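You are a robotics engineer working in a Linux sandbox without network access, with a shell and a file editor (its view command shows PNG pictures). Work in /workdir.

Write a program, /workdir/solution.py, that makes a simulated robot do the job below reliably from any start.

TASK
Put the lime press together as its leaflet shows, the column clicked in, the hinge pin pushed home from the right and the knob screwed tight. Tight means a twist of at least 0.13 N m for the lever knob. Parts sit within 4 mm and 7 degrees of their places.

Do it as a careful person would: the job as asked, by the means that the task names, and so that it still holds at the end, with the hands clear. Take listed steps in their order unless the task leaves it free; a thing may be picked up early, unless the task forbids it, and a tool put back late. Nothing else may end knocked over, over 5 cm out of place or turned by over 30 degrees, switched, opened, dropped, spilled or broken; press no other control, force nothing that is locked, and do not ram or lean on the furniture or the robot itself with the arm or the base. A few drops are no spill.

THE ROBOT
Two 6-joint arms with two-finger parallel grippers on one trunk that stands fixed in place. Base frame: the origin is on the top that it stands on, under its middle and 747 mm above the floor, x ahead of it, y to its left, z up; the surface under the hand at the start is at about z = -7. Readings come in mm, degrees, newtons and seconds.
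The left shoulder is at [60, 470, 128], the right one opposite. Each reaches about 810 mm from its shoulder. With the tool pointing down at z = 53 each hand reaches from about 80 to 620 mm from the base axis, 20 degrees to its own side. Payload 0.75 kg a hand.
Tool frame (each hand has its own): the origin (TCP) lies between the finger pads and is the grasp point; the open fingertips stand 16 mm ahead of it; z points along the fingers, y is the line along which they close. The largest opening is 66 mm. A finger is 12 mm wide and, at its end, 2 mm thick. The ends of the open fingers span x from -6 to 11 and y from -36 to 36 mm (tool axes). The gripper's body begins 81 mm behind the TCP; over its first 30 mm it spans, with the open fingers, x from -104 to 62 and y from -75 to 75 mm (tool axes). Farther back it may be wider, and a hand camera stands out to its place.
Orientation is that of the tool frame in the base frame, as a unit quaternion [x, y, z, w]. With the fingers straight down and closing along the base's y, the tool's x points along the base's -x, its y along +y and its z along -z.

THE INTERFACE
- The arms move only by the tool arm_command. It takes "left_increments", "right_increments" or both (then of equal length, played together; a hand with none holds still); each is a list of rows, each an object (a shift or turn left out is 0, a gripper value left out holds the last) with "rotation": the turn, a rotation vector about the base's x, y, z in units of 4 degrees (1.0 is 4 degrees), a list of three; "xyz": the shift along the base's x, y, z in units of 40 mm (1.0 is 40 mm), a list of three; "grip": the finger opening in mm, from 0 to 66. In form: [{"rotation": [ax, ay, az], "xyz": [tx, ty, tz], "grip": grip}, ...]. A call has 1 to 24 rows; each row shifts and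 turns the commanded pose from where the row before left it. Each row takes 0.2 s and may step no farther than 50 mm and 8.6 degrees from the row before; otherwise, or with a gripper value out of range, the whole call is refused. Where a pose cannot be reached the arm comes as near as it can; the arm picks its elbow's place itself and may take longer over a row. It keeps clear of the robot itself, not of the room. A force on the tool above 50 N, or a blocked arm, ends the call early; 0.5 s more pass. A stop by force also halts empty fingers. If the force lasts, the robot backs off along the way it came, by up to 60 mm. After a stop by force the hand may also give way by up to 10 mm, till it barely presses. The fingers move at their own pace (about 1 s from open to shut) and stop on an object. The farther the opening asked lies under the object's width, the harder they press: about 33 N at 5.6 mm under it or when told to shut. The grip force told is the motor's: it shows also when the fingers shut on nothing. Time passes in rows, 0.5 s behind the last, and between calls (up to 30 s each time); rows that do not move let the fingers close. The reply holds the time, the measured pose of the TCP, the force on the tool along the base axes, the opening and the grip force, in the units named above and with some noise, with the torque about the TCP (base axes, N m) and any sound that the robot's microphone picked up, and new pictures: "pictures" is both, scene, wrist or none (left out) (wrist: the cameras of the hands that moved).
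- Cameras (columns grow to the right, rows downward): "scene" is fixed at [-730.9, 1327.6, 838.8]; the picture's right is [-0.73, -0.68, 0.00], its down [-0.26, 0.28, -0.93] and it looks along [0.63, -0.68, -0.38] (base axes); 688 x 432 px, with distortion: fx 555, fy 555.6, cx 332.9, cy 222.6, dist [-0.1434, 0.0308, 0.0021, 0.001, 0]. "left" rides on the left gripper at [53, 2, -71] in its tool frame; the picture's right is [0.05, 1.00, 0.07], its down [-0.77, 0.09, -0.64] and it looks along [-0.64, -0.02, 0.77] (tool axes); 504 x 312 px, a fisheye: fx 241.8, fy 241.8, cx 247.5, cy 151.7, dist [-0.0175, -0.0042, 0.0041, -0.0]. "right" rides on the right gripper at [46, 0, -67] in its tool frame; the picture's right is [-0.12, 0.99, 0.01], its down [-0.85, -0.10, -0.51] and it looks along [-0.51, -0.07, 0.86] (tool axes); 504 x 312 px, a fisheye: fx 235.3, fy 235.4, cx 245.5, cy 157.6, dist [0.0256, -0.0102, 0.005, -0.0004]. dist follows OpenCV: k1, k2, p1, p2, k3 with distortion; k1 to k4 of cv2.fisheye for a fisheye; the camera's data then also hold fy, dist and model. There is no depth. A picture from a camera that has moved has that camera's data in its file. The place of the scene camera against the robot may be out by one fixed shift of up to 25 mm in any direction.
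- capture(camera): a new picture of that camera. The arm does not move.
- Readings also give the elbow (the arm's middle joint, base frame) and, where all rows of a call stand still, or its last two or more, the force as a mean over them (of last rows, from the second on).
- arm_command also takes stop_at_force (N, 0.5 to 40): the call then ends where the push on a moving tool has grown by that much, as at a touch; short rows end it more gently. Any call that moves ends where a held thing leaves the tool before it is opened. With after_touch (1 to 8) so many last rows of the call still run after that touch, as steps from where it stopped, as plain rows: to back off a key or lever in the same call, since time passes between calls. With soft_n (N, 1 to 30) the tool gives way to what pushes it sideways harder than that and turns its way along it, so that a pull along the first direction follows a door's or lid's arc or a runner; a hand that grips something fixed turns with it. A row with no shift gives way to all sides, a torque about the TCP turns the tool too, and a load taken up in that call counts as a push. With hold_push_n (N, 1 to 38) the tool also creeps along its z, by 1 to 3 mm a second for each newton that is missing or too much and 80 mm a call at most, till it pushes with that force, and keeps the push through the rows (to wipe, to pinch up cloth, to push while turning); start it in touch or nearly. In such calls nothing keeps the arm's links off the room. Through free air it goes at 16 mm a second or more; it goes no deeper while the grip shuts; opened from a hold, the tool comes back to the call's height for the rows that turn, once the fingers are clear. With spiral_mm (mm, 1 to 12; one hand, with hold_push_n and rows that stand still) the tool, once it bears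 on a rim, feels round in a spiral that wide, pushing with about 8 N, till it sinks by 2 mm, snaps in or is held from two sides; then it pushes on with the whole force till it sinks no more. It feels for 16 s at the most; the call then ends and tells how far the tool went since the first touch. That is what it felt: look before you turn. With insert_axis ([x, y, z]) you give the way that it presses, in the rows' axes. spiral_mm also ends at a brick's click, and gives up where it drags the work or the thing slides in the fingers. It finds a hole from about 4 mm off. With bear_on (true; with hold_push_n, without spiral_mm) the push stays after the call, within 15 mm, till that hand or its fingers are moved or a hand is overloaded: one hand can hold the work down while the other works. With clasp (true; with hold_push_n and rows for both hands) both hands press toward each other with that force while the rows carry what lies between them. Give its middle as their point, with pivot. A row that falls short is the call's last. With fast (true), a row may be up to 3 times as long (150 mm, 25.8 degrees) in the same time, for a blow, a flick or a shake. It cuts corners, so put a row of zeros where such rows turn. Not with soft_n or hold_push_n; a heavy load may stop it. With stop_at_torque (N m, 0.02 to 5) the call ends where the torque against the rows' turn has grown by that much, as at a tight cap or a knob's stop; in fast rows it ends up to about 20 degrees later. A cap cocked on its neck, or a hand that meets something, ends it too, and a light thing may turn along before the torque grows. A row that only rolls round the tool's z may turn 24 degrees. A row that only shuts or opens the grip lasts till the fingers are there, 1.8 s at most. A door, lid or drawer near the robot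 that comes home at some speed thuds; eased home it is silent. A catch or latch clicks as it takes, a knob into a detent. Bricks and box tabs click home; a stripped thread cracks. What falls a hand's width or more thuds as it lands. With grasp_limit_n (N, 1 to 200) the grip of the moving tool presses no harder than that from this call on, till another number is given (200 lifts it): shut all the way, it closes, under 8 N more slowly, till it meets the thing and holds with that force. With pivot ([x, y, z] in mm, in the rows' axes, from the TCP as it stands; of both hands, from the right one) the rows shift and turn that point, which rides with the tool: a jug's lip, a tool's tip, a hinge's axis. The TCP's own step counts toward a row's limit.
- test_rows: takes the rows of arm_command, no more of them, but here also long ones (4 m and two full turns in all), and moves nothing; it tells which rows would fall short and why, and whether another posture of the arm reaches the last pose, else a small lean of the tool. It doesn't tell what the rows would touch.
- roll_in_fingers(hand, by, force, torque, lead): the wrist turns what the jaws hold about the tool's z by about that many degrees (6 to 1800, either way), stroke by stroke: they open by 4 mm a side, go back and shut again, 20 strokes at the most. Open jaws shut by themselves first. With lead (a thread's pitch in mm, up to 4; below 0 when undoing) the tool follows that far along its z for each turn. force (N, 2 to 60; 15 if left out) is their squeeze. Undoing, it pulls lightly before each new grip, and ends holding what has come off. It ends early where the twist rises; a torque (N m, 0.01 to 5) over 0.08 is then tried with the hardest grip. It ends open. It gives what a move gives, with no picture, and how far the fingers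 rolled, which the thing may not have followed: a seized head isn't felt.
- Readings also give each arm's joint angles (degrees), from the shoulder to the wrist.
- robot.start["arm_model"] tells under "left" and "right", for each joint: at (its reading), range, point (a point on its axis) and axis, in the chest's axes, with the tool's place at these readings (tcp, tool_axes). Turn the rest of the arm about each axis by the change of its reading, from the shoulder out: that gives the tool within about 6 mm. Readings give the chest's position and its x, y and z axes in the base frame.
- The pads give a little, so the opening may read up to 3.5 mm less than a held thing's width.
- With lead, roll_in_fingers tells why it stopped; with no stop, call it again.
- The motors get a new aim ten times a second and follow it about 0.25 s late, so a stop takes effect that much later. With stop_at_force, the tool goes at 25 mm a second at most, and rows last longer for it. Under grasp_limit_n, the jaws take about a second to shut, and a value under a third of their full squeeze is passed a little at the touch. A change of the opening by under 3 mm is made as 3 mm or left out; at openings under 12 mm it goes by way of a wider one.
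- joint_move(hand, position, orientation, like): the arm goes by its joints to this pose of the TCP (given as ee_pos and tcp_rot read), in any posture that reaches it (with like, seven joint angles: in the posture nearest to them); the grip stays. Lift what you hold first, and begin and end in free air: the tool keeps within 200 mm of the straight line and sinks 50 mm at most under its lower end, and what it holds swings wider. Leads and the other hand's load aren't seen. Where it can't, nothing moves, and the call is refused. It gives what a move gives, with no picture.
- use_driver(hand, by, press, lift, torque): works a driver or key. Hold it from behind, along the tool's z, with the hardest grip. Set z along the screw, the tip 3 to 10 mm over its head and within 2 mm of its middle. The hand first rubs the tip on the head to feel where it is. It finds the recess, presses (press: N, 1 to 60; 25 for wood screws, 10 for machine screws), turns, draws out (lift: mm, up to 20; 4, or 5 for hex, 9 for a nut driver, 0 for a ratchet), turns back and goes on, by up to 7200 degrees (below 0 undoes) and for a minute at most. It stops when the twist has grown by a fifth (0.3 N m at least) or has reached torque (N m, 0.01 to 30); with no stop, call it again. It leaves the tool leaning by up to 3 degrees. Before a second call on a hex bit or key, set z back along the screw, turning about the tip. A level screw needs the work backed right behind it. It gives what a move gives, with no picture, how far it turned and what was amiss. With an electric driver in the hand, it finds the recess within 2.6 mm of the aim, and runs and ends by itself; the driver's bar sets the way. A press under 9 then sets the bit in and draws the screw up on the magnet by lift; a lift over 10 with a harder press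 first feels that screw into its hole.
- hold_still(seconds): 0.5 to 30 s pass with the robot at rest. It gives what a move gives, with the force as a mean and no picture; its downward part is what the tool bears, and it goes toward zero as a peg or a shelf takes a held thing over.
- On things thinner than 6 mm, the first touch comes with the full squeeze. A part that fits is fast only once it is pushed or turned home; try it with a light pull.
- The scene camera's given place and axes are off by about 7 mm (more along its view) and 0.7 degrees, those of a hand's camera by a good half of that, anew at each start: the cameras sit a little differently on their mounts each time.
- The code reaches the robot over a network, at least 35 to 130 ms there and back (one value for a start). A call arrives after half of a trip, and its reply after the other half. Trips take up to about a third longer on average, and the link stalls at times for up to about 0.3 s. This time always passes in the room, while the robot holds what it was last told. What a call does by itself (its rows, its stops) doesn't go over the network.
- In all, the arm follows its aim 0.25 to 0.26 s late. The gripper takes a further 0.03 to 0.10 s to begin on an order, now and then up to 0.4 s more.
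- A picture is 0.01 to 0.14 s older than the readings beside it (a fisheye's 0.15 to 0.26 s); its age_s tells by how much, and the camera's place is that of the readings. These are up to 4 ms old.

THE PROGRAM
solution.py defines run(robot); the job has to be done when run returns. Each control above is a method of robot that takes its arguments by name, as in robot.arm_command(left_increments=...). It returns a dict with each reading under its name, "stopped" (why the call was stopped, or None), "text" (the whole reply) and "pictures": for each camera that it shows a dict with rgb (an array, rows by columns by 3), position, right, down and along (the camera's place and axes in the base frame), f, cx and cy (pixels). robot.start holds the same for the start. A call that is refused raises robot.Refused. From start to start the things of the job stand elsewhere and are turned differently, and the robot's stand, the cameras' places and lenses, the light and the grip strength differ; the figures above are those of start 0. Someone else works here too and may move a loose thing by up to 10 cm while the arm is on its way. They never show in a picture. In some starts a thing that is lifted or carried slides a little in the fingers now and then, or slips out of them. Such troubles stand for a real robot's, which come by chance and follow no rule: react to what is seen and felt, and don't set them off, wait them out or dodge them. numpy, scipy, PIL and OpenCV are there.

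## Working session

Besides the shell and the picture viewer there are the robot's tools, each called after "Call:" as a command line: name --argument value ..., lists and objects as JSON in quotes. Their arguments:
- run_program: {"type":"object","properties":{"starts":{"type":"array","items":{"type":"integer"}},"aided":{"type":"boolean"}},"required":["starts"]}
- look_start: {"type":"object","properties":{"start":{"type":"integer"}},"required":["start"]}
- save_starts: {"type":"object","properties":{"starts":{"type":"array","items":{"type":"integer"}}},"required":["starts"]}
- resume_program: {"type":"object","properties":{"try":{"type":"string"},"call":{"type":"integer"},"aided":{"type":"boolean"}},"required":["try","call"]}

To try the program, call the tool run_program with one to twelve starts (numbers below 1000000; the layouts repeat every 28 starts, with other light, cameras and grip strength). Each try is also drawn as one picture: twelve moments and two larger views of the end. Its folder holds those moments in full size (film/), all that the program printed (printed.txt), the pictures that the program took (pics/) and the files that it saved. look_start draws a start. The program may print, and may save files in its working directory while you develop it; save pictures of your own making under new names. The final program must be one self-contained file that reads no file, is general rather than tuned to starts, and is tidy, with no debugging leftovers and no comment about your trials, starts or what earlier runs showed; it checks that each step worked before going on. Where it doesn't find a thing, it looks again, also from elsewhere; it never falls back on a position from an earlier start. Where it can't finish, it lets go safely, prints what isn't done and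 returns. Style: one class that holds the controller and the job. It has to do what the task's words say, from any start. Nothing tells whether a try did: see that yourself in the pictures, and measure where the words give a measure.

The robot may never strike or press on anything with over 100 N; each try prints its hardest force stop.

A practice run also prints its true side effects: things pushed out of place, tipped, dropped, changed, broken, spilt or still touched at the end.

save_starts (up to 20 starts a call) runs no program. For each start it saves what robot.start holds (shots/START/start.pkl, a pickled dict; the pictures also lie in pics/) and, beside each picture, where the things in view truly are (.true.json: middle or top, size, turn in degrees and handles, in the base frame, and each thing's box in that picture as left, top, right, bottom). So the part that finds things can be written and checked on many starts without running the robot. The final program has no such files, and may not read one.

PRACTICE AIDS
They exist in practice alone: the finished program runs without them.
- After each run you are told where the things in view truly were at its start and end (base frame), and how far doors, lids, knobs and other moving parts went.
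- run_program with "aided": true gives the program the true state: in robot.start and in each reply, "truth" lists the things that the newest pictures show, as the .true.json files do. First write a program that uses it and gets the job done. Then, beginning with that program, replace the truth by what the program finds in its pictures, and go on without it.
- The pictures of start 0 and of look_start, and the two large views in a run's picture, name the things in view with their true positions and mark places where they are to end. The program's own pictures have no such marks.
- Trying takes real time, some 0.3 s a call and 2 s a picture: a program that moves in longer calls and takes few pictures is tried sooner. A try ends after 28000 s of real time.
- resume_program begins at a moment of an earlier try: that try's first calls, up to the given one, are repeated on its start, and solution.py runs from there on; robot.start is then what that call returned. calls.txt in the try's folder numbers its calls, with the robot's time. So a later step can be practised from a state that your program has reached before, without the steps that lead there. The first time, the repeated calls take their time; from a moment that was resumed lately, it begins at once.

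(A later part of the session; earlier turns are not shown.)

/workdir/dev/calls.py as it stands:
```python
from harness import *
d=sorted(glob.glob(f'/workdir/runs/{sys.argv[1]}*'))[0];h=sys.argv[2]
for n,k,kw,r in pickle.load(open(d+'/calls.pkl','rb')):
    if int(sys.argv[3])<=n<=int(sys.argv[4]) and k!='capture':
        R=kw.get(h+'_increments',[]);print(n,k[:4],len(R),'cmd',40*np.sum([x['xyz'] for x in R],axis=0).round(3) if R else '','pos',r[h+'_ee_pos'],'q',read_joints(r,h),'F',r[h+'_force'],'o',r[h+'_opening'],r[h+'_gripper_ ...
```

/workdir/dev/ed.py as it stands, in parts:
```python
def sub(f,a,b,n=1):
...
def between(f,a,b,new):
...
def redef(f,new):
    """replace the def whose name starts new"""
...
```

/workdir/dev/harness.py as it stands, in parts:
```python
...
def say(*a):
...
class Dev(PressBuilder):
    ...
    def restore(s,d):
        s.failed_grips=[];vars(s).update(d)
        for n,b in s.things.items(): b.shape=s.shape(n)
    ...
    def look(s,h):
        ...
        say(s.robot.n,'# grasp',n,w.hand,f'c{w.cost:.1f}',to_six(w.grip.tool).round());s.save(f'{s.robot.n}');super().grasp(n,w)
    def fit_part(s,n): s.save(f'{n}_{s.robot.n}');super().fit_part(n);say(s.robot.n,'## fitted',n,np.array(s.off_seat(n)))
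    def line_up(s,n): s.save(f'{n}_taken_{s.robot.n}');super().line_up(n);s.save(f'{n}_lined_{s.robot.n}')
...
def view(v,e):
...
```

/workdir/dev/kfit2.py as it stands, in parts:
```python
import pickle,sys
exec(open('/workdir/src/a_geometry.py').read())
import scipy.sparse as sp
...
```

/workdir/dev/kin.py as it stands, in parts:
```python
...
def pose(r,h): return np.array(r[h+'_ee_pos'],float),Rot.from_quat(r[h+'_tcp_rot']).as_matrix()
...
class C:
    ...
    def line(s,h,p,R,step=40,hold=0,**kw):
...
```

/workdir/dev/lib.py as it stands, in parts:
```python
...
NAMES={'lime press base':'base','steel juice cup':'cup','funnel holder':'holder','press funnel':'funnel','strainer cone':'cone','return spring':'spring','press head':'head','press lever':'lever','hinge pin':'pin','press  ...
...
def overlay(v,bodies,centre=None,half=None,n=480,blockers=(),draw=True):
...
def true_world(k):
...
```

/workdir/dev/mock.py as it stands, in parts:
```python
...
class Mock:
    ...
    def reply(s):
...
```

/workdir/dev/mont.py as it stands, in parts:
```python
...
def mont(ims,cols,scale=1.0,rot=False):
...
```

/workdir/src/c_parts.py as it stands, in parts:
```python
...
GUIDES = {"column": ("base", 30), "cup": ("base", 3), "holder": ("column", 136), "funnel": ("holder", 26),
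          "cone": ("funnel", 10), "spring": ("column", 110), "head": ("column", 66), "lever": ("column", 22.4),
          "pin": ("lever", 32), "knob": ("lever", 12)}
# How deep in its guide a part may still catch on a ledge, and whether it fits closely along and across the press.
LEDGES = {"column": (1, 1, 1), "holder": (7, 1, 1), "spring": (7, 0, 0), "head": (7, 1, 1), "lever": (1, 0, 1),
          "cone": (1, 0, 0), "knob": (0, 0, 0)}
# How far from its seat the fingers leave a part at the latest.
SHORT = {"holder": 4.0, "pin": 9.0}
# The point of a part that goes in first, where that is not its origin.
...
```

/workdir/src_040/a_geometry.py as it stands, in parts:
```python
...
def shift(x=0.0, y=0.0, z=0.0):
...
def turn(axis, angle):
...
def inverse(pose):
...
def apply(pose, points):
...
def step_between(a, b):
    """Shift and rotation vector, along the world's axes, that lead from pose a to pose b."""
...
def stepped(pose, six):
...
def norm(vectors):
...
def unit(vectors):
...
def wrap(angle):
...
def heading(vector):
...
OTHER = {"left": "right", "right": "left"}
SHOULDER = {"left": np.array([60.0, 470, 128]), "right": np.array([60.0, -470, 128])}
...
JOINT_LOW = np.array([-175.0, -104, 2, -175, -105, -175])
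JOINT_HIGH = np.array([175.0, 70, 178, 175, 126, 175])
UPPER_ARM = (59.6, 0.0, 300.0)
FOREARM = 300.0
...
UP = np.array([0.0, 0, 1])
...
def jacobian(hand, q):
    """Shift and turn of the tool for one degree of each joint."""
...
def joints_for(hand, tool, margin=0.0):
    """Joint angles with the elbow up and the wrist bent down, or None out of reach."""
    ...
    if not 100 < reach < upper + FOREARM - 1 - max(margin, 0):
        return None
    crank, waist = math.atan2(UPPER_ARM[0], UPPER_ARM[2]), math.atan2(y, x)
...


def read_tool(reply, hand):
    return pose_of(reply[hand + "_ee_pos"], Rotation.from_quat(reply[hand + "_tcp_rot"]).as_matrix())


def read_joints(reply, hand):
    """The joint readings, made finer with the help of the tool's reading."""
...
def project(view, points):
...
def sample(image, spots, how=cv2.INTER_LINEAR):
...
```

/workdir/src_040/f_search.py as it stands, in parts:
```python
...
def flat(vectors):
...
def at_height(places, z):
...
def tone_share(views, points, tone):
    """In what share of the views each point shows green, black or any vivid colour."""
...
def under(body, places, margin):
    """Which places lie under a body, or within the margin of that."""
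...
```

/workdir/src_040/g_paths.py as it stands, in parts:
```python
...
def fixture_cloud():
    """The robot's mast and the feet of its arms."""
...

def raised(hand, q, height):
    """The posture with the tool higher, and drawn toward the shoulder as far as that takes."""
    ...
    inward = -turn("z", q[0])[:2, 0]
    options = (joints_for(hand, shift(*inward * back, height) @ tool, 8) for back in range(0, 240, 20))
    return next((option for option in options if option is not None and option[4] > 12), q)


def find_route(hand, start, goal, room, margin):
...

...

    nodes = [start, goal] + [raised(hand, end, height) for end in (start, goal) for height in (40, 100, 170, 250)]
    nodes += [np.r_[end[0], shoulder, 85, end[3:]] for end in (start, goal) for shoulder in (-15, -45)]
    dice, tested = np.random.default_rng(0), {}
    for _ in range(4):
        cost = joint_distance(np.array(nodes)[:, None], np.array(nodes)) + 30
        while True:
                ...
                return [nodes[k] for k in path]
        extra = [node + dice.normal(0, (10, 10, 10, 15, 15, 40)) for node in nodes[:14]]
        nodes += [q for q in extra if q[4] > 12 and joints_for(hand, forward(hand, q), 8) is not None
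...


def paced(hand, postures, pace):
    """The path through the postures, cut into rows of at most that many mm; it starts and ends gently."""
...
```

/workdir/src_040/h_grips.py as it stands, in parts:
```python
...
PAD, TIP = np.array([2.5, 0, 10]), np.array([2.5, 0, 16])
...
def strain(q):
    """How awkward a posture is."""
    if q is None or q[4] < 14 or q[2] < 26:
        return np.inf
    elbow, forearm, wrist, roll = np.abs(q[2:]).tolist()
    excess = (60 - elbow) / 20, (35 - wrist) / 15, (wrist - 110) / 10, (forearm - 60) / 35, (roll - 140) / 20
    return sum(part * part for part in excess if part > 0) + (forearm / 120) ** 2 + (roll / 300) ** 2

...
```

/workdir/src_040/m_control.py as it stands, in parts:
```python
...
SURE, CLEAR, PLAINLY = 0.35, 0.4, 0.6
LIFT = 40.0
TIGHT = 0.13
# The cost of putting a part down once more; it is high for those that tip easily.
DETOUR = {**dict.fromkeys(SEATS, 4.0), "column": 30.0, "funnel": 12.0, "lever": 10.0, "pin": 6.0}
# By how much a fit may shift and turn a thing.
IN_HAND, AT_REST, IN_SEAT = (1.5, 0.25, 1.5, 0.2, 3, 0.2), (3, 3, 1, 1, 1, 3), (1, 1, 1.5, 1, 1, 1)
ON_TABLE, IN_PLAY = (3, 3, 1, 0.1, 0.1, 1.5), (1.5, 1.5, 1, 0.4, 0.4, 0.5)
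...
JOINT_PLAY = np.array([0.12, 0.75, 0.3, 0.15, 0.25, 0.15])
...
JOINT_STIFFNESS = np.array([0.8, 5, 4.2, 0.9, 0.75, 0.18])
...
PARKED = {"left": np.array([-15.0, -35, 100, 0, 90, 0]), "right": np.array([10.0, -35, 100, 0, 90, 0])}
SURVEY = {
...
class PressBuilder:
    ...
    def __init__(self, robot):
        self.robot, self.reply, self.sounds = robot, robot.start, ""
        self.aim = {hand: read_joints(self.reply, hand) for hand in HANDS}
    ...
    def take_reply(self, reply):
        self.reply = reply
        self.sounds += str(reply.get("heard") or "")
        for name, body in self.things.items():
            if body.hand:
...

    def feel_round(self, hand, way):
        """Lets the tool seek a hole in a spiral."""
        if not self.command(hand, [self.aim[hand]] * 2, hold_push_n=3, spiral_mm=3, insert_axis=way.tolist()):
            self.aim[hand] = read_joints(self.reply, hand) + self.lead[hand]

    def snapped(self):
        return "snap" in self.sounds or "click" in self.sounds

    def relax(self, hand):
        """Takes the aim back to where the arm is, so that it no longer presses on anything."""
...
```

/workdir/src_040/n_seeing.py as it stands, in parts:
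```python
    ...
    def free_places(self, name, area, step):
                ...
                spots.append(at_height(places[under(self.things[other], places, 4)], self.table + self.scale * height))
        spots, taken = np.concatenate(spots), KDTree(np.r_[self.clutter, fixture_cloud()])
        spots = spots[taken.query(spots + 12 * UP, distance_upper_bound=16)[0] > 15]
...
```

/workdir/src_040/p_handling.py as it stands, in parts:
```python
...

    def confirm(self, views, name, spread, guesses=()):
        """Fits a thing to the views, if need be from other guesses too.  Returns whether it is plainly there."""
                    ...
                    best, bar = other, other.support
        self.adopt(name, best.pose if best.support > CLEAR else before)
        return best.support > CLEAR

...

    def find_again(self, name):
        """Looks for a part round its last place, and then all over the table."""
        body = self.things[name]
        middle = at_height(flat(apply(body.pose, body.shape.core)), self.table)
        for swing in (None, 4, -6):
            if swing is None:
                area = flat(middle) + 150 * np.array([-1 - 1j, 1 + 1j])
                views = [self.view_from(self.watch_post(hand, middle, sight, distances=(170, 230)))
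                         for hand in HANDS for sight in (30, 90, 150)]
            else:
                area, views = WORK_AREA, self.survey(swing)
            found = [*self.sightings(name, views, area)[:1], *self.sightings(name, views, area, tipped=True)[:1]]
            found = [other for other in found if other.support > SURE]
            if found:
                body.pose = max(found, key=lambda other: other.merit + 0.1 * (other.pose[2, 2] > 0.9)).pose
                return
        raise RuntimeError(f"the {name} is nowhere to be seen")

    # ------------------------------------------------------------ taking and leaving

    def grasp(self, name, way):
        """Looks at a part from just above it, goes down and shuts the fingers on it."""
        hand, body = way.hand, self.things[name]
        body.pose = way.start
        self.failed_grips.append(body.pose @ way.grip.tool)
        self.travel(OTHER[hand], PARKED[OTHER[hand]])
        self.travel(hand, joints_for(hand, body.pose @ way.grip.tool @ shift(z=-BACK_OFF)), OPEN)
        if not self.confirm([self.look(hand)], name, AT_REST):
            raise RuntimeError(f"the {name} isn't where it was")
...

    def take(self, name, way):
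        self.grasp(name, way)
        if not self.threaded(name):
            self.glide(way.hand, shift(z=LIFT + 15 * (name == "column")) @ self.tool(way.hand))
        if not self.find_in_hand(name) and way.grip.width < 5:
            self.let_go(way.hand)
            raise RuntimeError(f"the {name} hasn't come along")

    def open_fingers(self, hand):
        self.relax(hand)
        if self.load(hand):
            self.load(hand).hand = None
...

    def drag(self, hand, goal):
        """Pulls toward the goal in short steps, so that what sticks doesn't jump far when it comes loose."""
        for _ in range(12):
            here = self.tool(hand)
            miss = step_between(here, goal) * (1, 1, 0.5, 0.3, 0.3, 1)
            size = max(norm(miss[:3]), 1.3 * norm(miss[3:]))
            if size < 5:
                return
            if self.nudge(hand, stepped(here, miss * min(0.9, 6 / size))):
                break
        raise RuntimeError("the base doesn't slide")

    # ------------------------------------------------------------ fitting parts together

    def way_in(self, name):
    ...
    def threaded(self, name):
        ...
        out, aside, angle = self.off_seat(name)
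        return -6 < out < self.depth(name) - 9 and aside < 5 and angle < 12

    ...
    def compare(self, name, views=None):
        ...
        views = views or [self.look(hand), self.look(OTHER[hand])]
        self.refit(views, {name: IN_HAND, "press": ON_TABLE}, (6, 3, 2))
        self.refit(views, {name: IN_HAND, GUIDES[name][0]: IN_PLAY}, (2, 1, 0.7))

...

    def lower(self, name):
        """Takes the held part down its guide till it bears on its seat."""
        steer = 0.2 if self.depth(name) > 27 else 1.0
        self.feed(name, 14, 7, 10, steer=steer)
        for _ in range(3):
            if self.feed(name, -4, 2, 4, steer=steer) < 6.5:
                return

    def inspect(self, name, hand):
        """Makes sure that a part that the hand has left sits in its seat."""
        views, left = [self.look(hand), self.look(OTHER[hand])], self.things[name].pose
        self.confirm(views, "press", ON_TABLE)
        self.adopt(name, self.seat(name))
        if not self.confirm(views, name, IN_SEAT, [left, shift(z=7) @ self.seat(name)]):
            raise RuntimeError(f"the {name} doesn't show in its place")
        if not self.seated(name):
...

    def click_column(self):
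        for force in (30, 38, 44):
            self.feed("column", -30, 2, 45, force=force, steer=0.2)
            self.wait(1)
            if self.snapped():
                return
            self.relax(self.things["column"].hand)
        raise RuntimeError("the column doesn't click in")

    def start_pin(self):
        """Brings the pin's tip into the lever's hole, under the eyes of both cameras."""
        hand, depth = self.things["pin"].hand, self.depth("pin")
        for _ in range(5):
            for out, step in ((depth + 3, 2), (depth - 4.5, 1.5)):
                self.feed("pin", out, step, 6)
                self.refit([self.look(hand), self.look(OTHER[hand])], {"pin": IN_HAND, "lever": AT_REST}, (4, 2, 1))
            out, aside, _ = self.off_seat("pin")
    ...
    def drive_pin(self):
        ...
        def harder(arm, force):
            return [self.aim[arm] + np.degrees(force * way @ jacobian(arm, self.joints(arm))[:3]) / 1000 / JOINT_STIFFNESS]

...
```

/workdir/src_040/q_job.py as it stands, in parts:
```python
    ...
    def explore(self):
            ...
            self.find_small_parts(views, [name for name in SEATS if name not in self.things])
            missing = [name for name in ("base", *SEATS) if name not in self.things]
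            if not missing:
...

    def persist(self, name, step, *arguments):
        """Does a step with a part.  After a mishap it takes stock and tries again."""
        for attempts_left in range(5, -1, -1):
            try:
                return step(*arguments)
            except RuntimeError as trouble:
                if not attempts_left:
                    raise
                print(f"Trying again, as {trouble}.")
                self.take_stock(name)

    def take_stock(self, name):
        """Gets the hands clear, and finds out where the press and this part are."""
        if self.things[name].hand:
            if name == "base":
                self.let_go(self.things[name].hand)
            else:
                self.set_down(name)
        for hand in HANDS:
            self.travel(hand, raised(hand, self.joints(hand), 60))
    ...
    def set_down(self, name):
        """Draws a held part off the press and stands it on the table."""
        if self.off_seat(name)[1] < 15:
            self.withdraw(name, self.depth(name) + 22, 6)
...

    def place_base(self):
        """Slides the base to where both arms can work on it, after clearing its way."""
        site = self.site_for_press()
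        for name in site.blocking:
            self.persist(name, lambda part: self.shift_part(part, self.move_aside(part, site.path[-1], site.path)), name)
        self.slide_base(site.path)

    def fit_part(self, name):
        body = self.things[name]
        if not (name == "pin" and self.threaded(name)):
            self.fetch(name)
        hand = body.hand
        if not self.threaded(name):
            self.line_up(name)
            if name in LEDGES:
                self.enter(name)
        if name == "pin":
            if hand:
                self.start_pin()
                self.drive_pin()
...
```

```bash
cd /workdir/dev && python - <<'E'
from ed import *
sub('m_control.py','self.robot, self.reply, self.sounds = robot, robot.start, ""','self.robot, self.reply, self.clicked = robot, robot.start, False')
sub('m_control.py','''        self.reply = reply
        self.sounds += str(reply.get("heard") or "")
''','''        self.reply, sound = reply, str(reply.get("heard"))
        self.clicked = "snap" in sound or "click" in sound or (self.clicked and "pop" not in sound)
''')
redef('m_control.py','''
    def nudge(self, hand, tool, pace=10.0, press=0.0):
        """Shifts the aim by as much as the tool lies off this pose, and by the press, taking up the joints' play."""
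        posture = joints_for(hand, tool)
        if posture is None:
            raise RuntimeError(f"the {hand} arm can't reach its place")
        change = posture - self.joints(hand) + press
        take_up = (np.sign(change) * JOINT_PLAY - self.slack[hand]) * np.minimum(np.abs(change) / 0.15, 0.8)
        start = self.aim[hand] + take_up
        return self.command(hand, paced(hand, [start, start + change], pace))

    def pressing(self, hand, force, point):
        """The change of aim that makes the soft arm press with this force at the point."""
        wrench = np.r_[np.degrees(force), np.cross(point - self.tool(hand)[:3, 3], force)] / 1000
        return wrench @ jacobian(hand, self.joints(hand)) / JOINT_STIFFNESS
''')
redef('m_control.py','''
    def advance(self, hand, goal, way, point=None, step=3.0, patience=6.0, steer=1.0):
        """Feeds the tool along the way to the goal, and steers the point that it carries onto its line.

        Gives up when the aim has run ahead by the patience, in mm.  Returns how far short of the goal it ended.
        """
        offset = np.eye(4) if point is None else shift(*apply(inverse(self.tool(hand)), point))
        lag = 0.0
        while True:
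            here = self.tool(hand) @ offset
            miss = step_between(here, goal @ offset)
            left = miss[:3] @ way
            if left < 1 or lag > patience or (lag and -way @ self.reply[hand + "_force"] > 15):
                return left
            ahead, aside = min(step, 0.7 * left + 0.4), miss[:3] - left * way
            wish = np.r_[ahead * way + steer * aside * np.clip(norm(aside), 0.5, 0.9),
                         miss[3:] * np.clip(norm(miss[3:]), 0.6, 0.9)]
            if self.nudge(hand, stepped(here, wish) @ inverse(offset)):
                return left
            went = ((self.tool(hand) @ offset)[:3, 3] - here[:3, 3]) @ way
            lag = max(lag + ahead - 1.6 * max(went, 0), 0.0)
''')
redef('m_control.py','''
    def feel_round(self, hand, way):
        """Lets the tool seek a hole in a spiral."""
        if not self.command(hand, [self.aim[hand]] * 2, hold_push_n=3, spiral_mm=3, insert_axis=way.tolist()):
            self.aim[hand] = read_joints(self.reply, hand) + self.lead[hand]
        self.relax(hand)
''')
between('m_control.py','    def snapped(self):','    def relax','')
sub('h_grips.py','''    if q is None or q[4] < 14 or q[2] < 26:
        return np.inf
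    elbow, forearm, wrist, roll = np.abs(q[2:]).tolist()
    excess = (60 - elbow) / 20, (35 - wrist) / 15, (wrist - 110) / 10, (forearm - 60) / 35, (roll - 140) / 20
''','''    if q is None or q[4] < 14 or q[2] < 26 or wrist_radius(q) < 100:
        return np.inf
    elbow, forearm, wrist, roll = np.abs(q[2:]).tolist()
    excess = ((60 - elbow) / 20, (36 - elbow) / 5, (35 - wrist) / 15, (wrist - 110) / 10, (forearm - 60) / 35,
              (roll - 140) / 20, (170 - wrist_radius(q)) / 35)
''')
sub('a_geometry.py','''def read_tool(reply''','''def wrist_radius(q):
    """How far the wrist is from the waist's axis, near which the arm can't be steered."""
    shoulder, forearm = math.radians(q[1]), math.radians(q[1] + q[2])
    return UPPER_ARM[0] * math.cos(shoulder) + UPPER_ARM[2] * math.sin(shoulder) + FOREARM * math.sin(forearm)


def read_tool(reply''')
sub('g_paths.py','@ tool, 8) for back in range(0, 240, 20))','@ tool, 3) for back in range(0, 240, 20))')
sub('g_paths.py','if option is not None and option[4] > 12), q)','if option is not None and steerable(option)), q)')
sub('g_paths.py','def raised(','''def steerable(q):
    return q[4] > 12 and q[2] > 20 and wrist_radius(q) > 90 and np.minimum(q - JOINT_LOW, JOINT_HIGH - q).min() > 3


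def raised(''')
sub('g_paths.py','for shoulder in (-15, -45)]','for shoulder in (-10, -32)]')
sub('g_paths.py','    for _ in range(4):\n        cost','    for scatter in (0.4, 0.4, 1, 0.4, 1, 1.5, 0.7, 0):\n        cost')
between('g_paths.py','        extra = [node + dice','    return None','''        extra = [node + scatter * dice.normal(0, (14, 10, 10, 15, 15, 40)) for node in nodes[:14] + 4 * nodes[:2]]
        nodes += [q for q in extra if steerable(q) and room(q) > margin]
''')
# handling
redef('p_handling.py','''
    def find_in_hand(self, name, views=None):
        """Measures how the held part lies in the fingers, in which it may have slid or swung."""
        body = self.things[name]
        views, pad = views or [self.look(body.hand)], self.tool(body.hand) @ shift(*PAD)
        slips = [shift(z=7), *(turn("y", angle) for angle in (12, -12, 26, -26))]
        return self.confirm(views, name, IN_HAND, [pad @ slip @ inverse(pad) @ body.pose for slip in slips])
''')
redef('p_handling.py','''
    def find_again(self, name):
        """Looks for a part round its last place and then all over the table, and makes sure of it from close by."""
        body = self.things[name]
        last, middle = body.pose, at_height(flat(apply(body.pose, body.shape.core)), self.table)
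        for swing in (None, 4, -6):
            if swing is None:
                area = flat(middle) + 250 * np.array([-1 - 1j, 1 + 1j])
                views = [self.view_from(self.watch_post(hand, middle, sight, distances=(170, 230)))
                         for hand in HANDS for sight in (30, 90, 150)]
            else:
                area, views = WORK_AREA, self.survey(swing)
            found = [*self.sightings(name, views, area), *self.sightings(name, views, area, tipped=True)]
            for other in sorted(found, key=lambda other: -other.merit - 0.1 * (other.pose[2, 2] > 0.9))[:3]:
                if other.support > SURE and self.stands_at(name, other.pose):
                    return
            body.pose = last
        raise RuntimeError(f"the {name} is nowhere to be seen")

    def stands_at(self, name, pose):
        body = self.things[name]
        body.pose, middle = pose, apply(pose, body.shape.middle)
        hand = min(HANDS, key=lambda arm: norm(middle - SHOULDER[arm]))
        self.travel(OTHER[hand], PARKED[OTHER[hand]])
        post = self.watch_post(hand, middle, heading(middle - SHOULDER[hand]), distances=(70, 110, 160))
        views = [self.view_from(post), self.view_from(self.watch_post(hand, middle, post.sight + 90))]
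        return self.confirm(views, name, AT_REST, least=(CLEAR + PLAINLY) / 2)
''')
sub('p_handling.py','def confirm(self, views, name, spread, guesses=()):','def confirm(self, views, name, spread, guesses=(), least=CLEAR):')
sub('p_handling.py','''best.pose if best.support > CLEAR else before)
        return best.support > CLEAR''','''best.pose if best.support > least else before)
        return best.support > least''')
sub('p_handling.py','return -6 < out < self.depth(name) - 9 and','return -6 < out < 0.7 * self.depth(name) and')
sub('p_handling.py','''        self.refit(views, {name: IN_HAND, "press": ON_TABLE}, (6, 3, 2))
''','''        if not self.find_in_hand(name, views):
            raise RuntimeError(f"the {name} doesn't show in the fingers")
        self.refit(views, {name: IN_HAND, "press": ON_TABLE}, (6, 3, 2))
''')
redef('p_handling.py','''
    def lower(self, name):
        """Takes the held part down its guide till it bears on its seat.  Where it jams, it is eased back first."""
        steer = 0.2 if self.depth(name) > 27 else 1.0
        for step in (6, 3, 3, 2):
            self.feed(name, 14, step, 9, steer=steer)
            self.feed(name, -4, 2, 4, steer=steer)
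            out = self.off_seat(name)[0]
            if out < 2.5 + SHORT.get(name, 0):
                return
            self.withdraw(name, out + 3, 2)
            self.compare(name)
        if not self.threaded(name):
            raise RuntimeError(f"the {name} jams on the {GUIDES[name][0]}")
''')
redef('p_handling.py','''
    def click_column(self):
        """Presses the column straight down, harder and harder, till it snaps in."""
        hand = self.things["column"].hand
        start = self.tool(hand)
        for _ in range(20):
            here = self.tool(hand)
            if self.clicked or self.reply[hand + "_force"][2] > 44:
                break
            upright = stepped(here, step_between(here, start) * (0.5, 0.5, 0, 0.6, 0.6, 0.6))
            if self.nudge(hand, upright, press=self.pressing(hand, -2.5 * UP, self.nose("column"))):
                break
        self.wait(1)
        if not self.clicked:
            raise RuntimeError("the column doesn't click in")
''')
sub('p_handling.py','''            return [self.aim[arm] + np.degrees(force * way @ jacobian(arm, self.joints(arm))[:3]) / 1000 / JOINT_STIFFNESS]''','''            return [self.aim[arm] + self.pressing(arm, force * way, apply(self.tool(arm), PAD))]''')
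sub('c_parts.py','SHORT = {"holder": 4.0, "pin": 9.0}','SHORT = {"column": 4.0, "holder": 4.0, "pin": 9.0}')
sub('c_parts.py','"spring": (7, 0, 0)','"spring": (7, 1, 1)')
redef('q_job.py','''
    def persist(self, name, step, *arguments):
        """Does a step with a part.  After a mishap it takes stock and tries again."""
        for attempt in range(ATTEMPTS):
            try:
                if attempt:
                    self.take_stock(name)
                return step(*arguments)
            except RuntimeError as trouble:
                if attempt == ATTEMPTS - 1:
                    raise
                print(f"Trying again, as {trouble}.")
''')
sub('m_control.py','TIGHT = 0.13\n','TIGHT = 0.13\nATTEMPTS = 6\n')
sub('q_job.py','''        if self.things[name].hand:
            if name == "base":
                self.let_go(self.things[name].hand)
            else:
                self.set_down(name)
''','''        if self.things[name].hand:
            self.set_down(name)
''')
sub('q_job.py','''        """Draws a held part off the press and stands it on the table."""
''','''        """Lets a held part go where it stays by itself; else draws it off the press and stands it on the table."""
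        if name == "base" or self.threaded(name):
            self.let_go(self.things[name].hand)
            return
''')
redef('p_handling.py','''
    def drag(self, hand, goal):
        """Pulls up to the goal in short steps, so that what sticks doesn't jump far when it comes loose."""
        way = step_between(self.tool(hand), goal) * (1, 1, 0, 0, 0, 1.7)
        for _ in range(14):
            here = self.tool(hand)
            miss = step_between(here, goal) * (1, 1, 0.5, 0.3, 0.3, 1)
            size = max(norm(miss[:3]), 1.3 * norm(miss[3:]))
            if size < 5 or miss @ unit(way) < 2:
                return
            if self.nudge(hand, stepped(here, miss * min(0.9, 6 / size))):
                break
        raise RuntimeError("the base doesn't slide")
''')
E
sed -i 's/s.failed_grips=\[\];vars(s).update(d)/s.failed_grips=[];s.clicked="column" in d["done"];vars(s).update(d)/' harness.py
python - <<'E'
import re
f='/workdir/dev/harness.py';s=open(f).read()
s=s.replace("super().fit_part(n);say(s.robot.n,'## fitted',n,np.array(s.off_seat(n)))","super().fit_part(n);say(s.robot.n,'## fitted',n,s.robot.n)")
open(f,'w').write(s)
E
grep -n "force=\|sounds\|snapped" ../src/*.py; python - <<'E'
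import sys;sys.path.insert(0,'/workdir/dev')
from harness import *
print([round(wrist_radius(np.array(q))) for h in HANDS for q in SURVEY[h]+[PARKED[h]]])
d='/workdir/runs/040_start9';c=Dev(None,d+'/state_stock_671.pkl')
N=sorted(int(os.path.basename(f)[:-4]) for f in glob.glob(d+'/v/[0-9]*.pkl'))
for lo,hi,area in ((682,700,380+180j+250*np.array([-1-1j,1+1j])),(730,783,WORK_AREA)):
    V=[view(f'{d}/v/{n}.pkl',c.errors) for n in N if lo<=n<=hi];t=time.time()
    for tip in (0,1): print(len(V),[(apply(b.pose,b.shape.middle).round().tolist(),round(b.support,2),round(b.merit,2)) for b in c.sightings('pin',V,area,tip)[:4]],time.time()-t)
    P=np.array([321,388,9.]);print([int(sample(v.clear,project(v,P)[None,None],0)[0,0]) for v in V],tone_share(V,P[None]+[[-16,-2,0],[16,2,0]],BLACK),norm(c.clutter-P).min())
cv2.imwrite('/tmp/a.png',mont([overlay(v,[],P,90,220) for v in V if sample(v.clear,project(v,P)[None,None],0)[0,0]][:6],6))
E
```

```text
[417, 435, 333, 275, 358, 381, 226, 149, 375, 435, 226, 112, 172, 243, 280, 375, 149]
6 [([331.0, 382.0, 7.0], np.float64(0.34), np.float64(0.66)), ([338.0, 38.0, 7.0], np.float64(0.35), np.float64(0.65)), ([354.0, 16.0, 8.0], np.float64(0.24), np.float64(0.55)), ([358.0, 10.0, 7.0], np.float64(0.26), np.float64(0.54))] 0.33681201934814453
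6 [([396.0, 95.0, 31.0], np.float64(0.27), np.float64(0.47)), ([395.0, 94.0, 30.0], np.float64(0.26), np.float64(0.47)), ([275.0, -36.0, 23.0], np.float64(0.25), np.float64(0.45)), ([284.0, -38.0, 25.0], np.float64(0.2), np.float64(0.41))] 0.6512899398803711
[1, 0, 1, 1, 1, 1] [0.94 0.  ] 9.791193707975355
17 [([342.0, -174.0, 3.0], np.float64(0.37), np.float64(0.69)), ([260.0, -204.0, 8.0], np.float64(0.34), np.float64(0.63)), ([318.0, -189.0, 3.0], np.float64(0.31), np.float64(0.59)), ([299.0, -64.0, 5.0], np.float64(0.27), np.float64(0.57))] 1.1314587593078613
17 [([314.0, 372.0, 23.0], np.float64(0.29), np.float64(0.58)), ([314.0, 372.0, 22.0], np.float64(0.28), np.float64(0.57)), ([314.0, 372.0, 23.0], np.float64(0.29), np.float64(0.56)), ([315.0, -156.0, 38.0], np.float64(0.29), np.float64(0.52))] 2.216371536254883
[1, 0, 0, 1, 1, 0, 1, 0, 0, 1, 0, 1, 0, 0, 0, 1, 0] [0.95 0.55] 9.791193707975355
```

View /tmp/a.png

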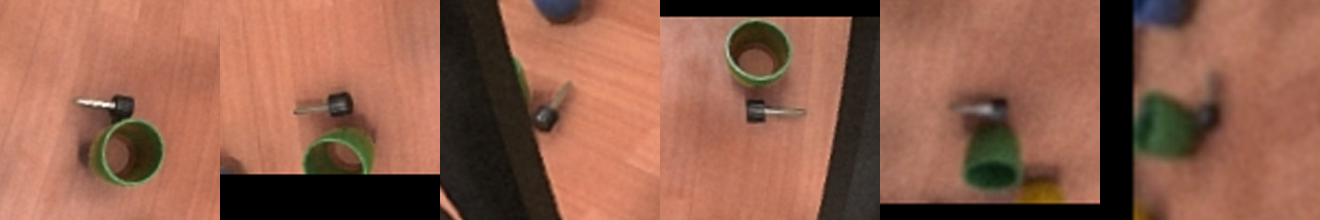

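```bash
cd /workdir/dev && python - <<'E'
from harness import *
for k in range(28):
    try: c,T=true_world(k)
    except Exception as e: print(k,'err',e);continue
    R=inverse(c.things['rack'].pose);out=[]
    for n in list(SEATS)[1:]:
        if n in c.things:
            b=c.things[n];p=apply(R@b.pose,b.shape.core)/c.scale
            if abs(p[0])<125 and abs(p[1])<95: out.append(f'{n}{p.round().astype(int).tolist()}'+(f' y{heading((R@b.pose)[:2,0]):.0f} z{np.round(np.array(T[n]["foot_top_z"])-c.table)}' if n=='pin' else ''))
        else: out.append('no '+n)
    print(k,*out)
E
```

```text
0 pin[15, -32, 18] y80 z[10. 29.]
1
2 pin[83, 60, 19] y-30 z[10. 28.]
3 funnel[98, -88, 19]
4 pin[-20, -10, 19] y152 z[11. 29.]
5
6 lever[10, 11, 22]
7
8
9 funnel[45, 51, 28] pin[11, -71, 18] y-150 z[10. 29.]
10 pin[-25, 22, 19] y-119 z[ 9. 26.]
11 pin[-37, -5, 19] y28 z[10. 28.]
12 lever[-66, -1, 22]
13
14
15 lever[24, 22, 22]
16 lever[3, 27, 22]
17
18 pin[95, 22, 18] y150 z[10. 29.]
19 pin[13, -5, 19] y-93 z[11. 30.]
20 pin[-8, -54, 19] y90 z[10. 28.]
21
22 funnel[-9, -50, 29]
23 lever[36, 35, 23]
24
25 funnel[-123, 33, 19] pin[63, 9, 18] y128 z[10. 29.]
26 pin[-39, -38, 20] y-92 z[11. 29.]
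27 lever[-74, -1, 22] pin[46, -86, 9] y-97 z[ 0. 19.]
```

```bash
cd /workdir/dev && cat > moves.py <<'E'
"""moves.py RUNPREFIX name... : true changes of things"""
from harness import *
for d in sorted(glob.glob(f'/workdir/runs/{sys.argv[1]}*')):
    if not os.path.exists(d+'/calls.pkl'): continue
    last={};out={}
    for n,k,kw,r in pickle.load(open(d+'/calls.pkl','rb')):
        for t in r.get('truth') or []:
            m=NAMES.get(t['name'],t['name'])
            if m in sys.argv[2:]:
                v=np.array([*t['centre'],t.get('yaw',0)])
                if m not in last or np.abs(wrap(v-last[m]))[:3].max()>.9 or (m in('rack','base') and abs(wrap(v-last[m])[3])>.9): out.setdefault(m,[]).append(f'{n}:'+','.join(f'{x:.0f}' for x in v));last[m]=v
    print(os.path.basename(d),*[f'{m} '+' '.join(o[:int(os.environ.get("N",7))])+' |' for m,o in out.items()])
E
python moves.py 040 rack pin; grep -h -A7 -m1 "# grasp column" ../runs/040_start9/log.txt | cut -c1-120; python calls.py 040_start9 left 126 129 | cut -c1-170;python calls.py 040_start9 right 126 129 | cut -c1-170
```

```text
040_start1 pin 5:327,291,8,-2 | rack 5:427,141,19,-96 146:425,142,19,-95 539:426,142,19,-95 |
040_start11 pin 5:439,142,17,28 127:439,143,17,29 880:439,117,37,30 883:600,89,7,-114 | rack 5:417,145,18,-90 127:417,146,18,-89 880:403,144,39,-89 883:239,61,354,-167 897:289,65,163,0 911:367,129,18,37 |
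040_start12 pin 5:283,205,7,159 | rack 8:325,66,17,-80 158:325,68,17,-80 |
040_start14 pin 5:314,330,4,121 | rack 5:377,161,15,-81 69:377,162,15,-81 |
040_start6 pin 5:458,218,4,87 | rack 5:409,151,12,-110 205:409,152,12,-109 |
040_start9 pin 5:374,181,20,-117 131:321,388,9,-173 | rack 5:417,111,21,-57 131:417,111,21,-56 |
117 # grasp column left c0.6 [ -5.   0. 102.   0. 135.   0.]
== 117 call 117 t 177.4 cpu 69
121 m1 column s0.77/112 [-0.7  0.  -1.9  0.1 -0.2  0.1]
126 adv -0.3 n4 [ 0.9 -0.6  0.9] r0.4 F [-4  4  0]
127 grip 13.9 31.7
131 m1 column s0.82/111 [-0.2  0.4 -0.3  0.3  0.2 -0. ]
== column_taken_131 call 131 t 196.6 cpu 70
134 m1 column s0.79/112 [-0.5  0.  -0.  -0.  -0.1  0. ]
126 arm_ 1 cmd [ 3.52 -1.    0.04] pos [456.0, 183.2, 115.2] q [ -53.63   26.87   86.77   50.84   73.89 -104.71] F [-3.7, 4.5, -0.3] o 23.6 0.1 
127 arm_ 3 cmd [0. 0. 0.] pos [457.2, 182.9, 115.7] q [ -53.58   26.96   86.59   51.03   73.88 -104.32] F [-3.4, 4.5, -0.4] o 13.9 31.7 
128 arm_ 3 cmd [-2.12  2.24 36.96] pos [456.9, 182.3, 136.9] q [ -53.58   25.91   83.87   49.82   76.91 -100.94] F [2.0, -1.0, -4.1] o 13.9 32.1 
129 arm_ 3 cmd [-1.56  2.68 33.6 ] pos [455.9, 185.2, 170.8] q [-53.59  23.29  81.57  49.52  79.98 -97.82] F [1.4, -1.2, -4.8] o 13.9 32.0 
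126 arm_ 0 cmd  pos [282.7, -431.4, 360.8] q [ 11.82 -34.53  97.74  -2.27  93.45   4.62] F [2.1, 1.2, 2.0] o 65.7 0.0 
127 arm_ 0 cmd  pos [282.7, -431.4, 360.8] q [ 11.82 -34.53  97.74  -2.27  93.45   4.62] F [1.7, 0.7, 1.8] o 65.7 0.1 
128 arm_ 0 cmd  pos [282.7, -431.4, 360.8] q [ 11.82 -34.53  97.74  -2.27  93.45   4.62] F [2.2, 1.0, 1.6] o 65.7 0.0 
129 arm_ 0 cmd  pos [282.7, -431.4, 360.8] q [ 11.82 -34.53  97.74  -2.27  93.45   4.62] F [1.3, 0.5, 1.7] o 65.7 0.0 
```

```bash
cd /workdir/dev && python - <<'E'
from ed import *
redef('p_handling.py','''
    def take(self, name, way):
        self.grasp(name, way)
        start = self.tool(way.hand)
        if not self.threaded(name):
            self.glide(way.hand, shift(z=LIFT + 15 * (name == "column")) @ start)
        if not self.find_in_hand(name):
            self.advance(way.hand, start, -UP, step=10)
            self.let_go(way.hand)
            raise RuntimeError(f"the {name} hasn't come along")
''')
redef('q_job.py','''
    def place_base(self):
        """Slides the base to where both arms can work on it, after clearing its way."""
        site = self.site_for_press()
        if self.on_brink("pin"):
            site.blocking = ["pin", *(name for name in site.blocking if name != "pin")]
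        for name in site.blocking:
            self.persist(name, self.clear_away, name, site.path)
        self.slide_base(site.path)

    def on_brink(self, name):
        """Whether a part lies at the rack's edge, where the least jolt may set it rolling."""
        body = self.things[name]
        place = flat(apply(body.pose, [body.shape.core]))
        return under(self.things["rack"], place, 8)[0] and not under(self.things["rack"], place, -8)[0]

    def clear_away(self, name, path):
        self.shift_part(name, self.move_aside(name, path[-1], path))
''')
sub('q_job.py','for name in ("base", *SEATS) if name not in self.things]','for name in ("base", "rack", *SEATS) if name not in self.things]')
sub('n_seeing.py','KDTree(np.r_[self.clutter, fixture_cloud()])','KDTree(np.r_[self.clutter[:0 if name == "pin" else None], fixture_cloud()])')
E
cp whole.py ../solution.py
```

```text
(no output)
```

Call:
run_program --starts '[39,29,34,37,40,42]' --aided true

```text
start 39: the program ran to its end; ended at 1282 s after 968 calls; force stops 0; side effects: none; picture: runs/041_start39/film.png
truly, at the start (base frame, mm): lime press base middle [389.0, -45.0, 41.0], turned -79.0 degrees; steel juice cup middle [293.0, -190.0, 23.0], turned -162.0 degrees; funnel holder middle [457.0, -256.0, 11.0], turned 59.0 degrees; press funnel middle [196.0, 153.0, 17.0], turned 29.0 degrees; strainer cone middle [145.0, -266.0, 15.0], turned -95.0 degrees; return spring middle [306.0, -319.0, 20.0], turned 159.0 degrees; press head middle [375.0, -429.0, 14.0], turned 59.0 degrees; press lever middle [523.0, -79.0, 22.0], turned 1.0 degrees; hinge pin middle [439.0, 142.0, 17.0], turned 28.0 degrees; press column middle [487.0, 185.0, 91.0], turned 90.0 degrees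; lever knob middle [220.0, -84.0, 12.0], turned 132.0 degrees; press parts rack middle [417.0, 145.0, 18.0], turned -90.0 degrees; lime press leaflet middle [654.0, -353.0, 139.0], turned -90.0 degrees
truly, at the end (base frame, mm): lime press base middle [310.0, -41.0, 41.0], turned 14.0 degrees; steel juice cup middle [317.0, -65.0, 34.0], turned -178.0 degrees; funnel holder middle [309.0, -37.0, 97.0], turned 13.0 degrees; press funnel middle [317.0, -66.0, 87.0], turned 14.0 degrees; strainer cone middle [316.0, -65.0, 113.0], turned -142.0 degrees; return spring middle [299.0, 7.0, 132.0], turned -32.0 degrees; press head middle [308.0, -34.0, 169.0], turned 13.0 degrees; press lever middle [311.0, -64.0, 209.0], turned 10.0 degrees; hinge pin middle [302.0, 8.0, 210.0], turned 12.0 degrees; press column middle [298.0, 7.0, 137.0], turned 13.0 degrees; lever knob middle [324.0, -138.0, 234.0], turned 175.0 degrees; green clay cup middle [307.0, 441.0, 25.0], turned -119.0 degrees; yellow clay cup middle [257.0, 530.0, 25.0], turned -116.0 degrees; blue clay cup middle [441.0, 467.0, 25.0], turned -77.0 degrees; lime press leaflet middle [654.0, -353.0, 139.0], turned -90.0 degrees

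start 29: the program ran to its end; ended at 1190 s after 938 calls; force stops 0; side effects: none; picture: runs/041_start29/film.png
truly, at the start (base frame, mm): lime press base middle [315.0, -7.0, 41.0], turned 84.0 degrees; steel juice cup middle [240.0, -180.0, 23.0], turned -42.0 degrees; funnel holder middle [376.0, -202.0, 12.0], turned -80.0 degrees; press funnel middle [477.0, 255.0, 18.0], turned 100.0 degrees; strainer cone middle [376.0, -429.0, 16.0], turned 165.0 degrees; return spring middle [155.0, -245.0, 21.0], turned 46.0 degrees; press head middle [161.0, -46.0, 15.0], turned -25.0 degrees; press lever middle [187.0, 170.0, 23.0], turned -127.0 degrees; hinge pin middle [327.0, 291.0, 8.0], turned -2.0 degrees; press column middle [499.0, 172.0, 89.0], turned 84.0 degrees; lever knob middle [95.0, 77.0, 14.0], turned 129.0 degrees; lime press leaflet middle [563.0, -352.0, 130.0], turned -98.0 degrees; press parts rack middle [427.0, 141.0, 19.0], turned -96.0 degrees; green clay cup middle [333.0, 395.0, 27.0], turned -129.0 degrees
truly, at the end (base frame, mm): lime press base middle [235.0, 3.0, 41.0], turned 3.0 degrees; steel juice cup middle [236.0, -21.0, 34.0], turned -58.0 degrees; funnel holder middle [235.0, 8.0, 94.0], turned 3.0 degrees; press funnel middle [237.0, -20.0, 84.0], turned 63.0 degrees; strainer cone middle [237.0, -21.0, 110.0], turned 168.0 degrees; return spring middle [232.0, 51.0, 129.0], turned 115.0 degrees; press head middle [235.0, 10.0, 165.0], turned 3.0 degrees; press lever middle [232.0, -19.0, 203.0], turned -1.0 degrees; hinge pin middle [235.0, 51.0, 204.0], turned 0.0 degrees; press column middle [233.0, 51.0, 133.0], turned 3.0 degrees; lever knob middle [231.0, -91.0, 227.0], turned -148.0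 degrees; green clay cup middle [333.0, 395.0, 27.0], turned -129.0 degrees; yellow clay cup middle [332.0, 499.0, 27.0], turned -133.0 degrees; blue clay cup middle [436.0, 483.0, 27.0], turned -43.0 degrees; lime press leaflet middle [563.0, -352.0, 130.0], turned -98.0 degrees

start 34: the program ran to its end; ended at 741 s after 566 calls; force stops 0; side effects: none; picture: runs/041_start34/film.png
truly, at the start (base frame, mm): lime press base middle [344.0, -84.0, 35.0], turned -85.0 degrees; steel juice cup middle [193.0, -68.0, 17.0], turned 150.0 degrees; funnel holder middle [272.0, -248.0, 5.0], turned -93.0 degrees; press funnel middle [549.0, 165.0, 11.0], turned 99.0 degrees; strainer cone middle [10.0, -181.0, 10.0], turned -119.0 degrees; return spring middle [195.0, -443.0, 14.0], turned 80.0 degrees; press head middle [335.0, -363.0, 8.0], turned -87.0 degrees; press lever middle [393.0, 144.0, 26.0], turned 68.0 degrees; hinge pin middle [459.0, 215.0, 4.0], turned 87.0 degrees; press column middle [489.0, 165.0, 85.0], turned 70.0 degrees; lever knob middle [239.0, 48.0, 7.0], turned -89.0 degrees; press parts rack middle [409.0, 151.0, 12.0], turned -110.0 degrees; lime press leaflet middle [561.0, -326.0, 125.0], turned -91.0 degrees; green clay cup middle [341.0, 409.0, 19.0], turned -128.0 degrees
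truly, at the end (base frame, mm): lime press base middle [300.0, -15.0, 35.0], turned 14.0 degrees; steel juice cup middle [307.0, -39.0, 28.0], turned 150.0 degrees; funnel holder middle [299.0, -11.0, 90.0], turned 14.0 degrees; press funnel middle [305.0, -39.0, 79.0], turned 85.0 degrees; strainer cone middle [305.0, -40.0, 106.0], turned -148.0 degrees; return spring middle [195.0, -443.0, 14.0], turned 80.0 degrees; press head middle [335.0, -363.0, 8.0], turned -87.0 degrees; press lever middle [393.0, 145.0, 26.0], turned 68.0 degrees; hinge pin middle [458.0, 215.0, 5.0], turned 87.0 degrees; press column middle [288.0, 33.0, 131.0], turned 14.0 degrees; lever knob middle [152.0, 57.0, 7.0], turned -105.0 degrees; green clay cup middle [341.0, 409.0, 19.0], turned -128.0 degrees; yellow clay cup middle [287.0, 520.0, 19.0], turned -100.0 degrees; blue clay cup middle [366.0, 493.0, 19.0], turned -119.0 degrees; lime press leaflet middle [561.0, -326.0, 125.0], turned -91.0 degrees; press parts rack middle [409.0, 151.0, 12.0], turned -110.0 degrees

start 37: the program ran to its end; ended at 1197 s after 964 calls; force stops 0; side effects: none; picture: runs/041_start37/film.png
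truly, at the start (base frame, mm): lime press base middle [303.0, -169.0, 45.0], turned 75.0 degrees; steel juice cup middle [145.0, -156.0, 26.0], turned 102.0 degrees; funnel holder middle [402.0, -329.0, 13.0], turned 168.0 degrees; press funnel middle [406.0, 40.0, 30.0], turned 144.0 degrees; strainer cone middle [166.0, -289.0, 18.0], turned 108.0 degrees; return spring middle [295.0, -304.0, 23.0], turned -109.0 degrees; press head middle [287.0, -453.0, 17.0], turned 18.0 degrees; press lever middle [115.0, 58.0, 25.0], turned 166.0 degrees; hinge pin middle [374.0, 181.0, 20.0], turned -117.0 degrees; press column middle [455.0, 186.0, 97.0], turned 123.0 degrees; lever knob middle [296.0, -54.0, 15.0], turned -180.0 degrees; blue clay cup middle [420.0, 463.0, 24.0], turned -76.0 degrees; green clay cup middle [302.0, 425.0, 24.0], turned -128.0 degrees; yellow clay cup middle [244.0, 504.0, 24.0], turned -119.0 degrees; lime press leaflet middle [610.0, -383.0, 132.0], turned -91.0 degrees; deck rest middle [419.0, 685.0, 5.0], turned -91.0 degrees
truly, at the end (base frame, mm): lime press base middle [259.0, -130.0, 45.0], turned 44.0 degrees; steel juice cup middle [277.0, -148.0, 37.0], turned 88.0 degrees; funnel holder middle [256.0, -126.0, 103.0], turned 44.0 degrees; press funnel middle [277.0, -147.0, 91.0], turned 175.0 degrees; strainer cone middle [278.0, -147.0, 119.0], turned 160.0 degrees; return spring middle [223.0, -92.0, 140.0], turned -118.0 degrees; press head middle [254.0, -124.0, 179.0], turned 44.0 degrees; press lever middle [274.0, -148.0, 220.0], turned 42.0 degrees; hinge pin middle [226.0, -90.0, 221.0], turned 42.0 degrees; press column middle [223.0, -92.0, 145.0], turned 44.0 degrees; lever knob middle [326.0, -205.0, 246.0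], turned 113.0 degrees; green clay cup middle [302.0, 425.0, 24.0], turned -128.0 degrees; yellow clay cup middle [244.0, 504.0, 24.0], turned -119.0 degrees; blue clay cup middle [420.0, 463.0, 24.0], turned -76.0 degrees; lime press leaflet middle [610.0, -383.0, 132.0], turned -91.0 degrees

start 40: the program ran to its end; ended at 1463 s after 1203 calls; force stops 0; side effects: none; picture: runs/041_start40/film.png
truly, at the start (base frame, mm): lime press base middle [385.0, -115.0, 39.0], turned -93.0 degrees; steel juice cup middle [289.0, -458.0, 22.0], turned -16.0 degrees; funnel holder middle [443.0, -227.0, 11.0], turned 67.0 degrees; press funnel middle [164.0, 60.0, 17.0], turned 131.0 degrees; strainer cone middle [218.0, -172.0, 15.0], turned 22.0 degrees; return spring middle [286.0, -378.0, 19.0], turned 56.0 degrees; press head middle [418.0, -369.0, 14.0], turned 72.0 degrees; press lever middle [389.0, 78.0, 31.0], turned -74.0 degrees; hinge pin middle [283.0, 205.0, 7.0], turned 159.0 degrees; press column middle [384.0, 115.0, 87.0], turned 100.0 degrees; lever knob middle [184.0, -111.0, 13.0], turned -5.0 degrees; press parts rack middle [325.0, 66.0, 17.0], turned -80.0 degrees; green clay cup middle [315.0, 345.0, 25.0], turned -132.0 degrees; lime press leaflet middle [634.0, -386.0, 132.0], turned -90.0 degrees
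truly, at the end (base frame, mm): lime press base middle [311.0, -103.0, 39.0], turned 14.0 degrees; steel juice cup middle [317.0, -125.0, 33.0], turned 59.0 degrees; funnel holder middle [309.0, -98.0, 92.0], turned 14.0 degrees; press funnel middle [316.0, -126.0, 83.0], turned 100.0 degrees; strainer cone middle [316.0, -125.0, 108.0], turned 87.0 degrees; return spring middle [300.0, -57.0, 126.0], turned 91.0 degrees; press head middle [309.0, -96.0, 161.0], turned 14.0 degrees; press lever middle [313.0, -124.0, 199.0], turned 11.0 degrees; hinge pin middle [302.0, -56.0, 200.0], turned 13.0 degrees; press column middle [299.0, -57.0, 130.0], turned 14.0 degrees; lever knob middle [327.0, -193.0, 222.0], turned 13.0 degrees; green clay cup middle [315.0, 345.0, 25.0], turned -132.0 degrees; yellow clay cup middle [267.0, 507.0, 25.0], turned -86.0 degrees; blue clay cup middle [429.0, 487.0, 25.0], turned -60.0 degrees; lime press leaflet middle [634.0, -386.0, 132.0], turned -90.0 degrees

start 42: the program ran to its end; ended at 1681 s after 1288 calls; force stops 0; side effects: none; picture: runs/041_start42/film.png
truly, at the start (base frame, mm): lime press base middle [368.0, -56.0, 39.0], turned -4.0 degrees; steel juice cup middle [257.0, -185.0, 21.0], turned 92.0 degrees; funnel holder middle [406.0, -246.0, 8.0], turned -152.0 degrees; press funnel middle [195.0, 139.0, 14.0], turned 122.0 degrees; strainer cone middle [185.0, -76.0, 13.0], turned -65.0 degrees; return spring middle [94.0, -243.0, 17.0], turned 138.0 degrees; press head middle [357.0, -441.0, 11.0], turned 20.0 degrees; press lever middle [507.0, 27.0, 20.0], turned -19.0 degrees; hinge pin middle [313.0, 332.0, 4.0], turned 121.0 degrees; press column middle [443.0, 213.0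, 91.0], turned -84.0 degrees; lever knob middle [215.0, 55.0, 10.0], turned -41.0 degrees; press parts rack middle [377.0, 161.0, 15.0], turned -81.0 degrees; lime press leaflet middle [612.0, -333.0, 136.0], turned -95.0 degrees
truly, at the end (base frame, mm): lime press base middle [367.0, -56.0, 39.0], turned -3.0 degrees; steel juice cup middle [365.0, -83.0, 32.0], turned 115.0 degrees; funnel holder middle [368.0, -52.0, 97.0], turned -3.0 degrees; press funnel middle [366.0, -82.0, 86.0], turned 87.0 degrees; strainer cone middle [366.0, -82.0, 114.0], turned -113.0 degrees; return spring middle [370.0, -5.0, 135.0], turned -155.0 degrees; press head middle [368.0, -49.0, 173.0], turned -3.0 degrees; press lever middle [367.0, -80.0, 215.0], turned -3.0 degrees; hinge pin middle [387.0, -6.0, 216.0], turned -4.0 degrees; press column middle [370.0, -4.0, 139.0], turned 177.0 degrees; lever knob middle [215.0, 55.0, 10.0], turned -41.0 degrees; green clay cup middle [327.0, 469.0, 23.0], turned -95.0 degrees; yellow clay cup middle [265.0, 575.0, 23.0], turned -150.0 degrees; blue clay cup middle [454.0, 516.0, 23.0], turned -132.0 degrees; lime press leaflet middle [612.0, -333.0, 136.0], turned -95.0 degrees; press parts rack middle [376.0, 162.0, 15.0], turned -81.0 degrees
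```

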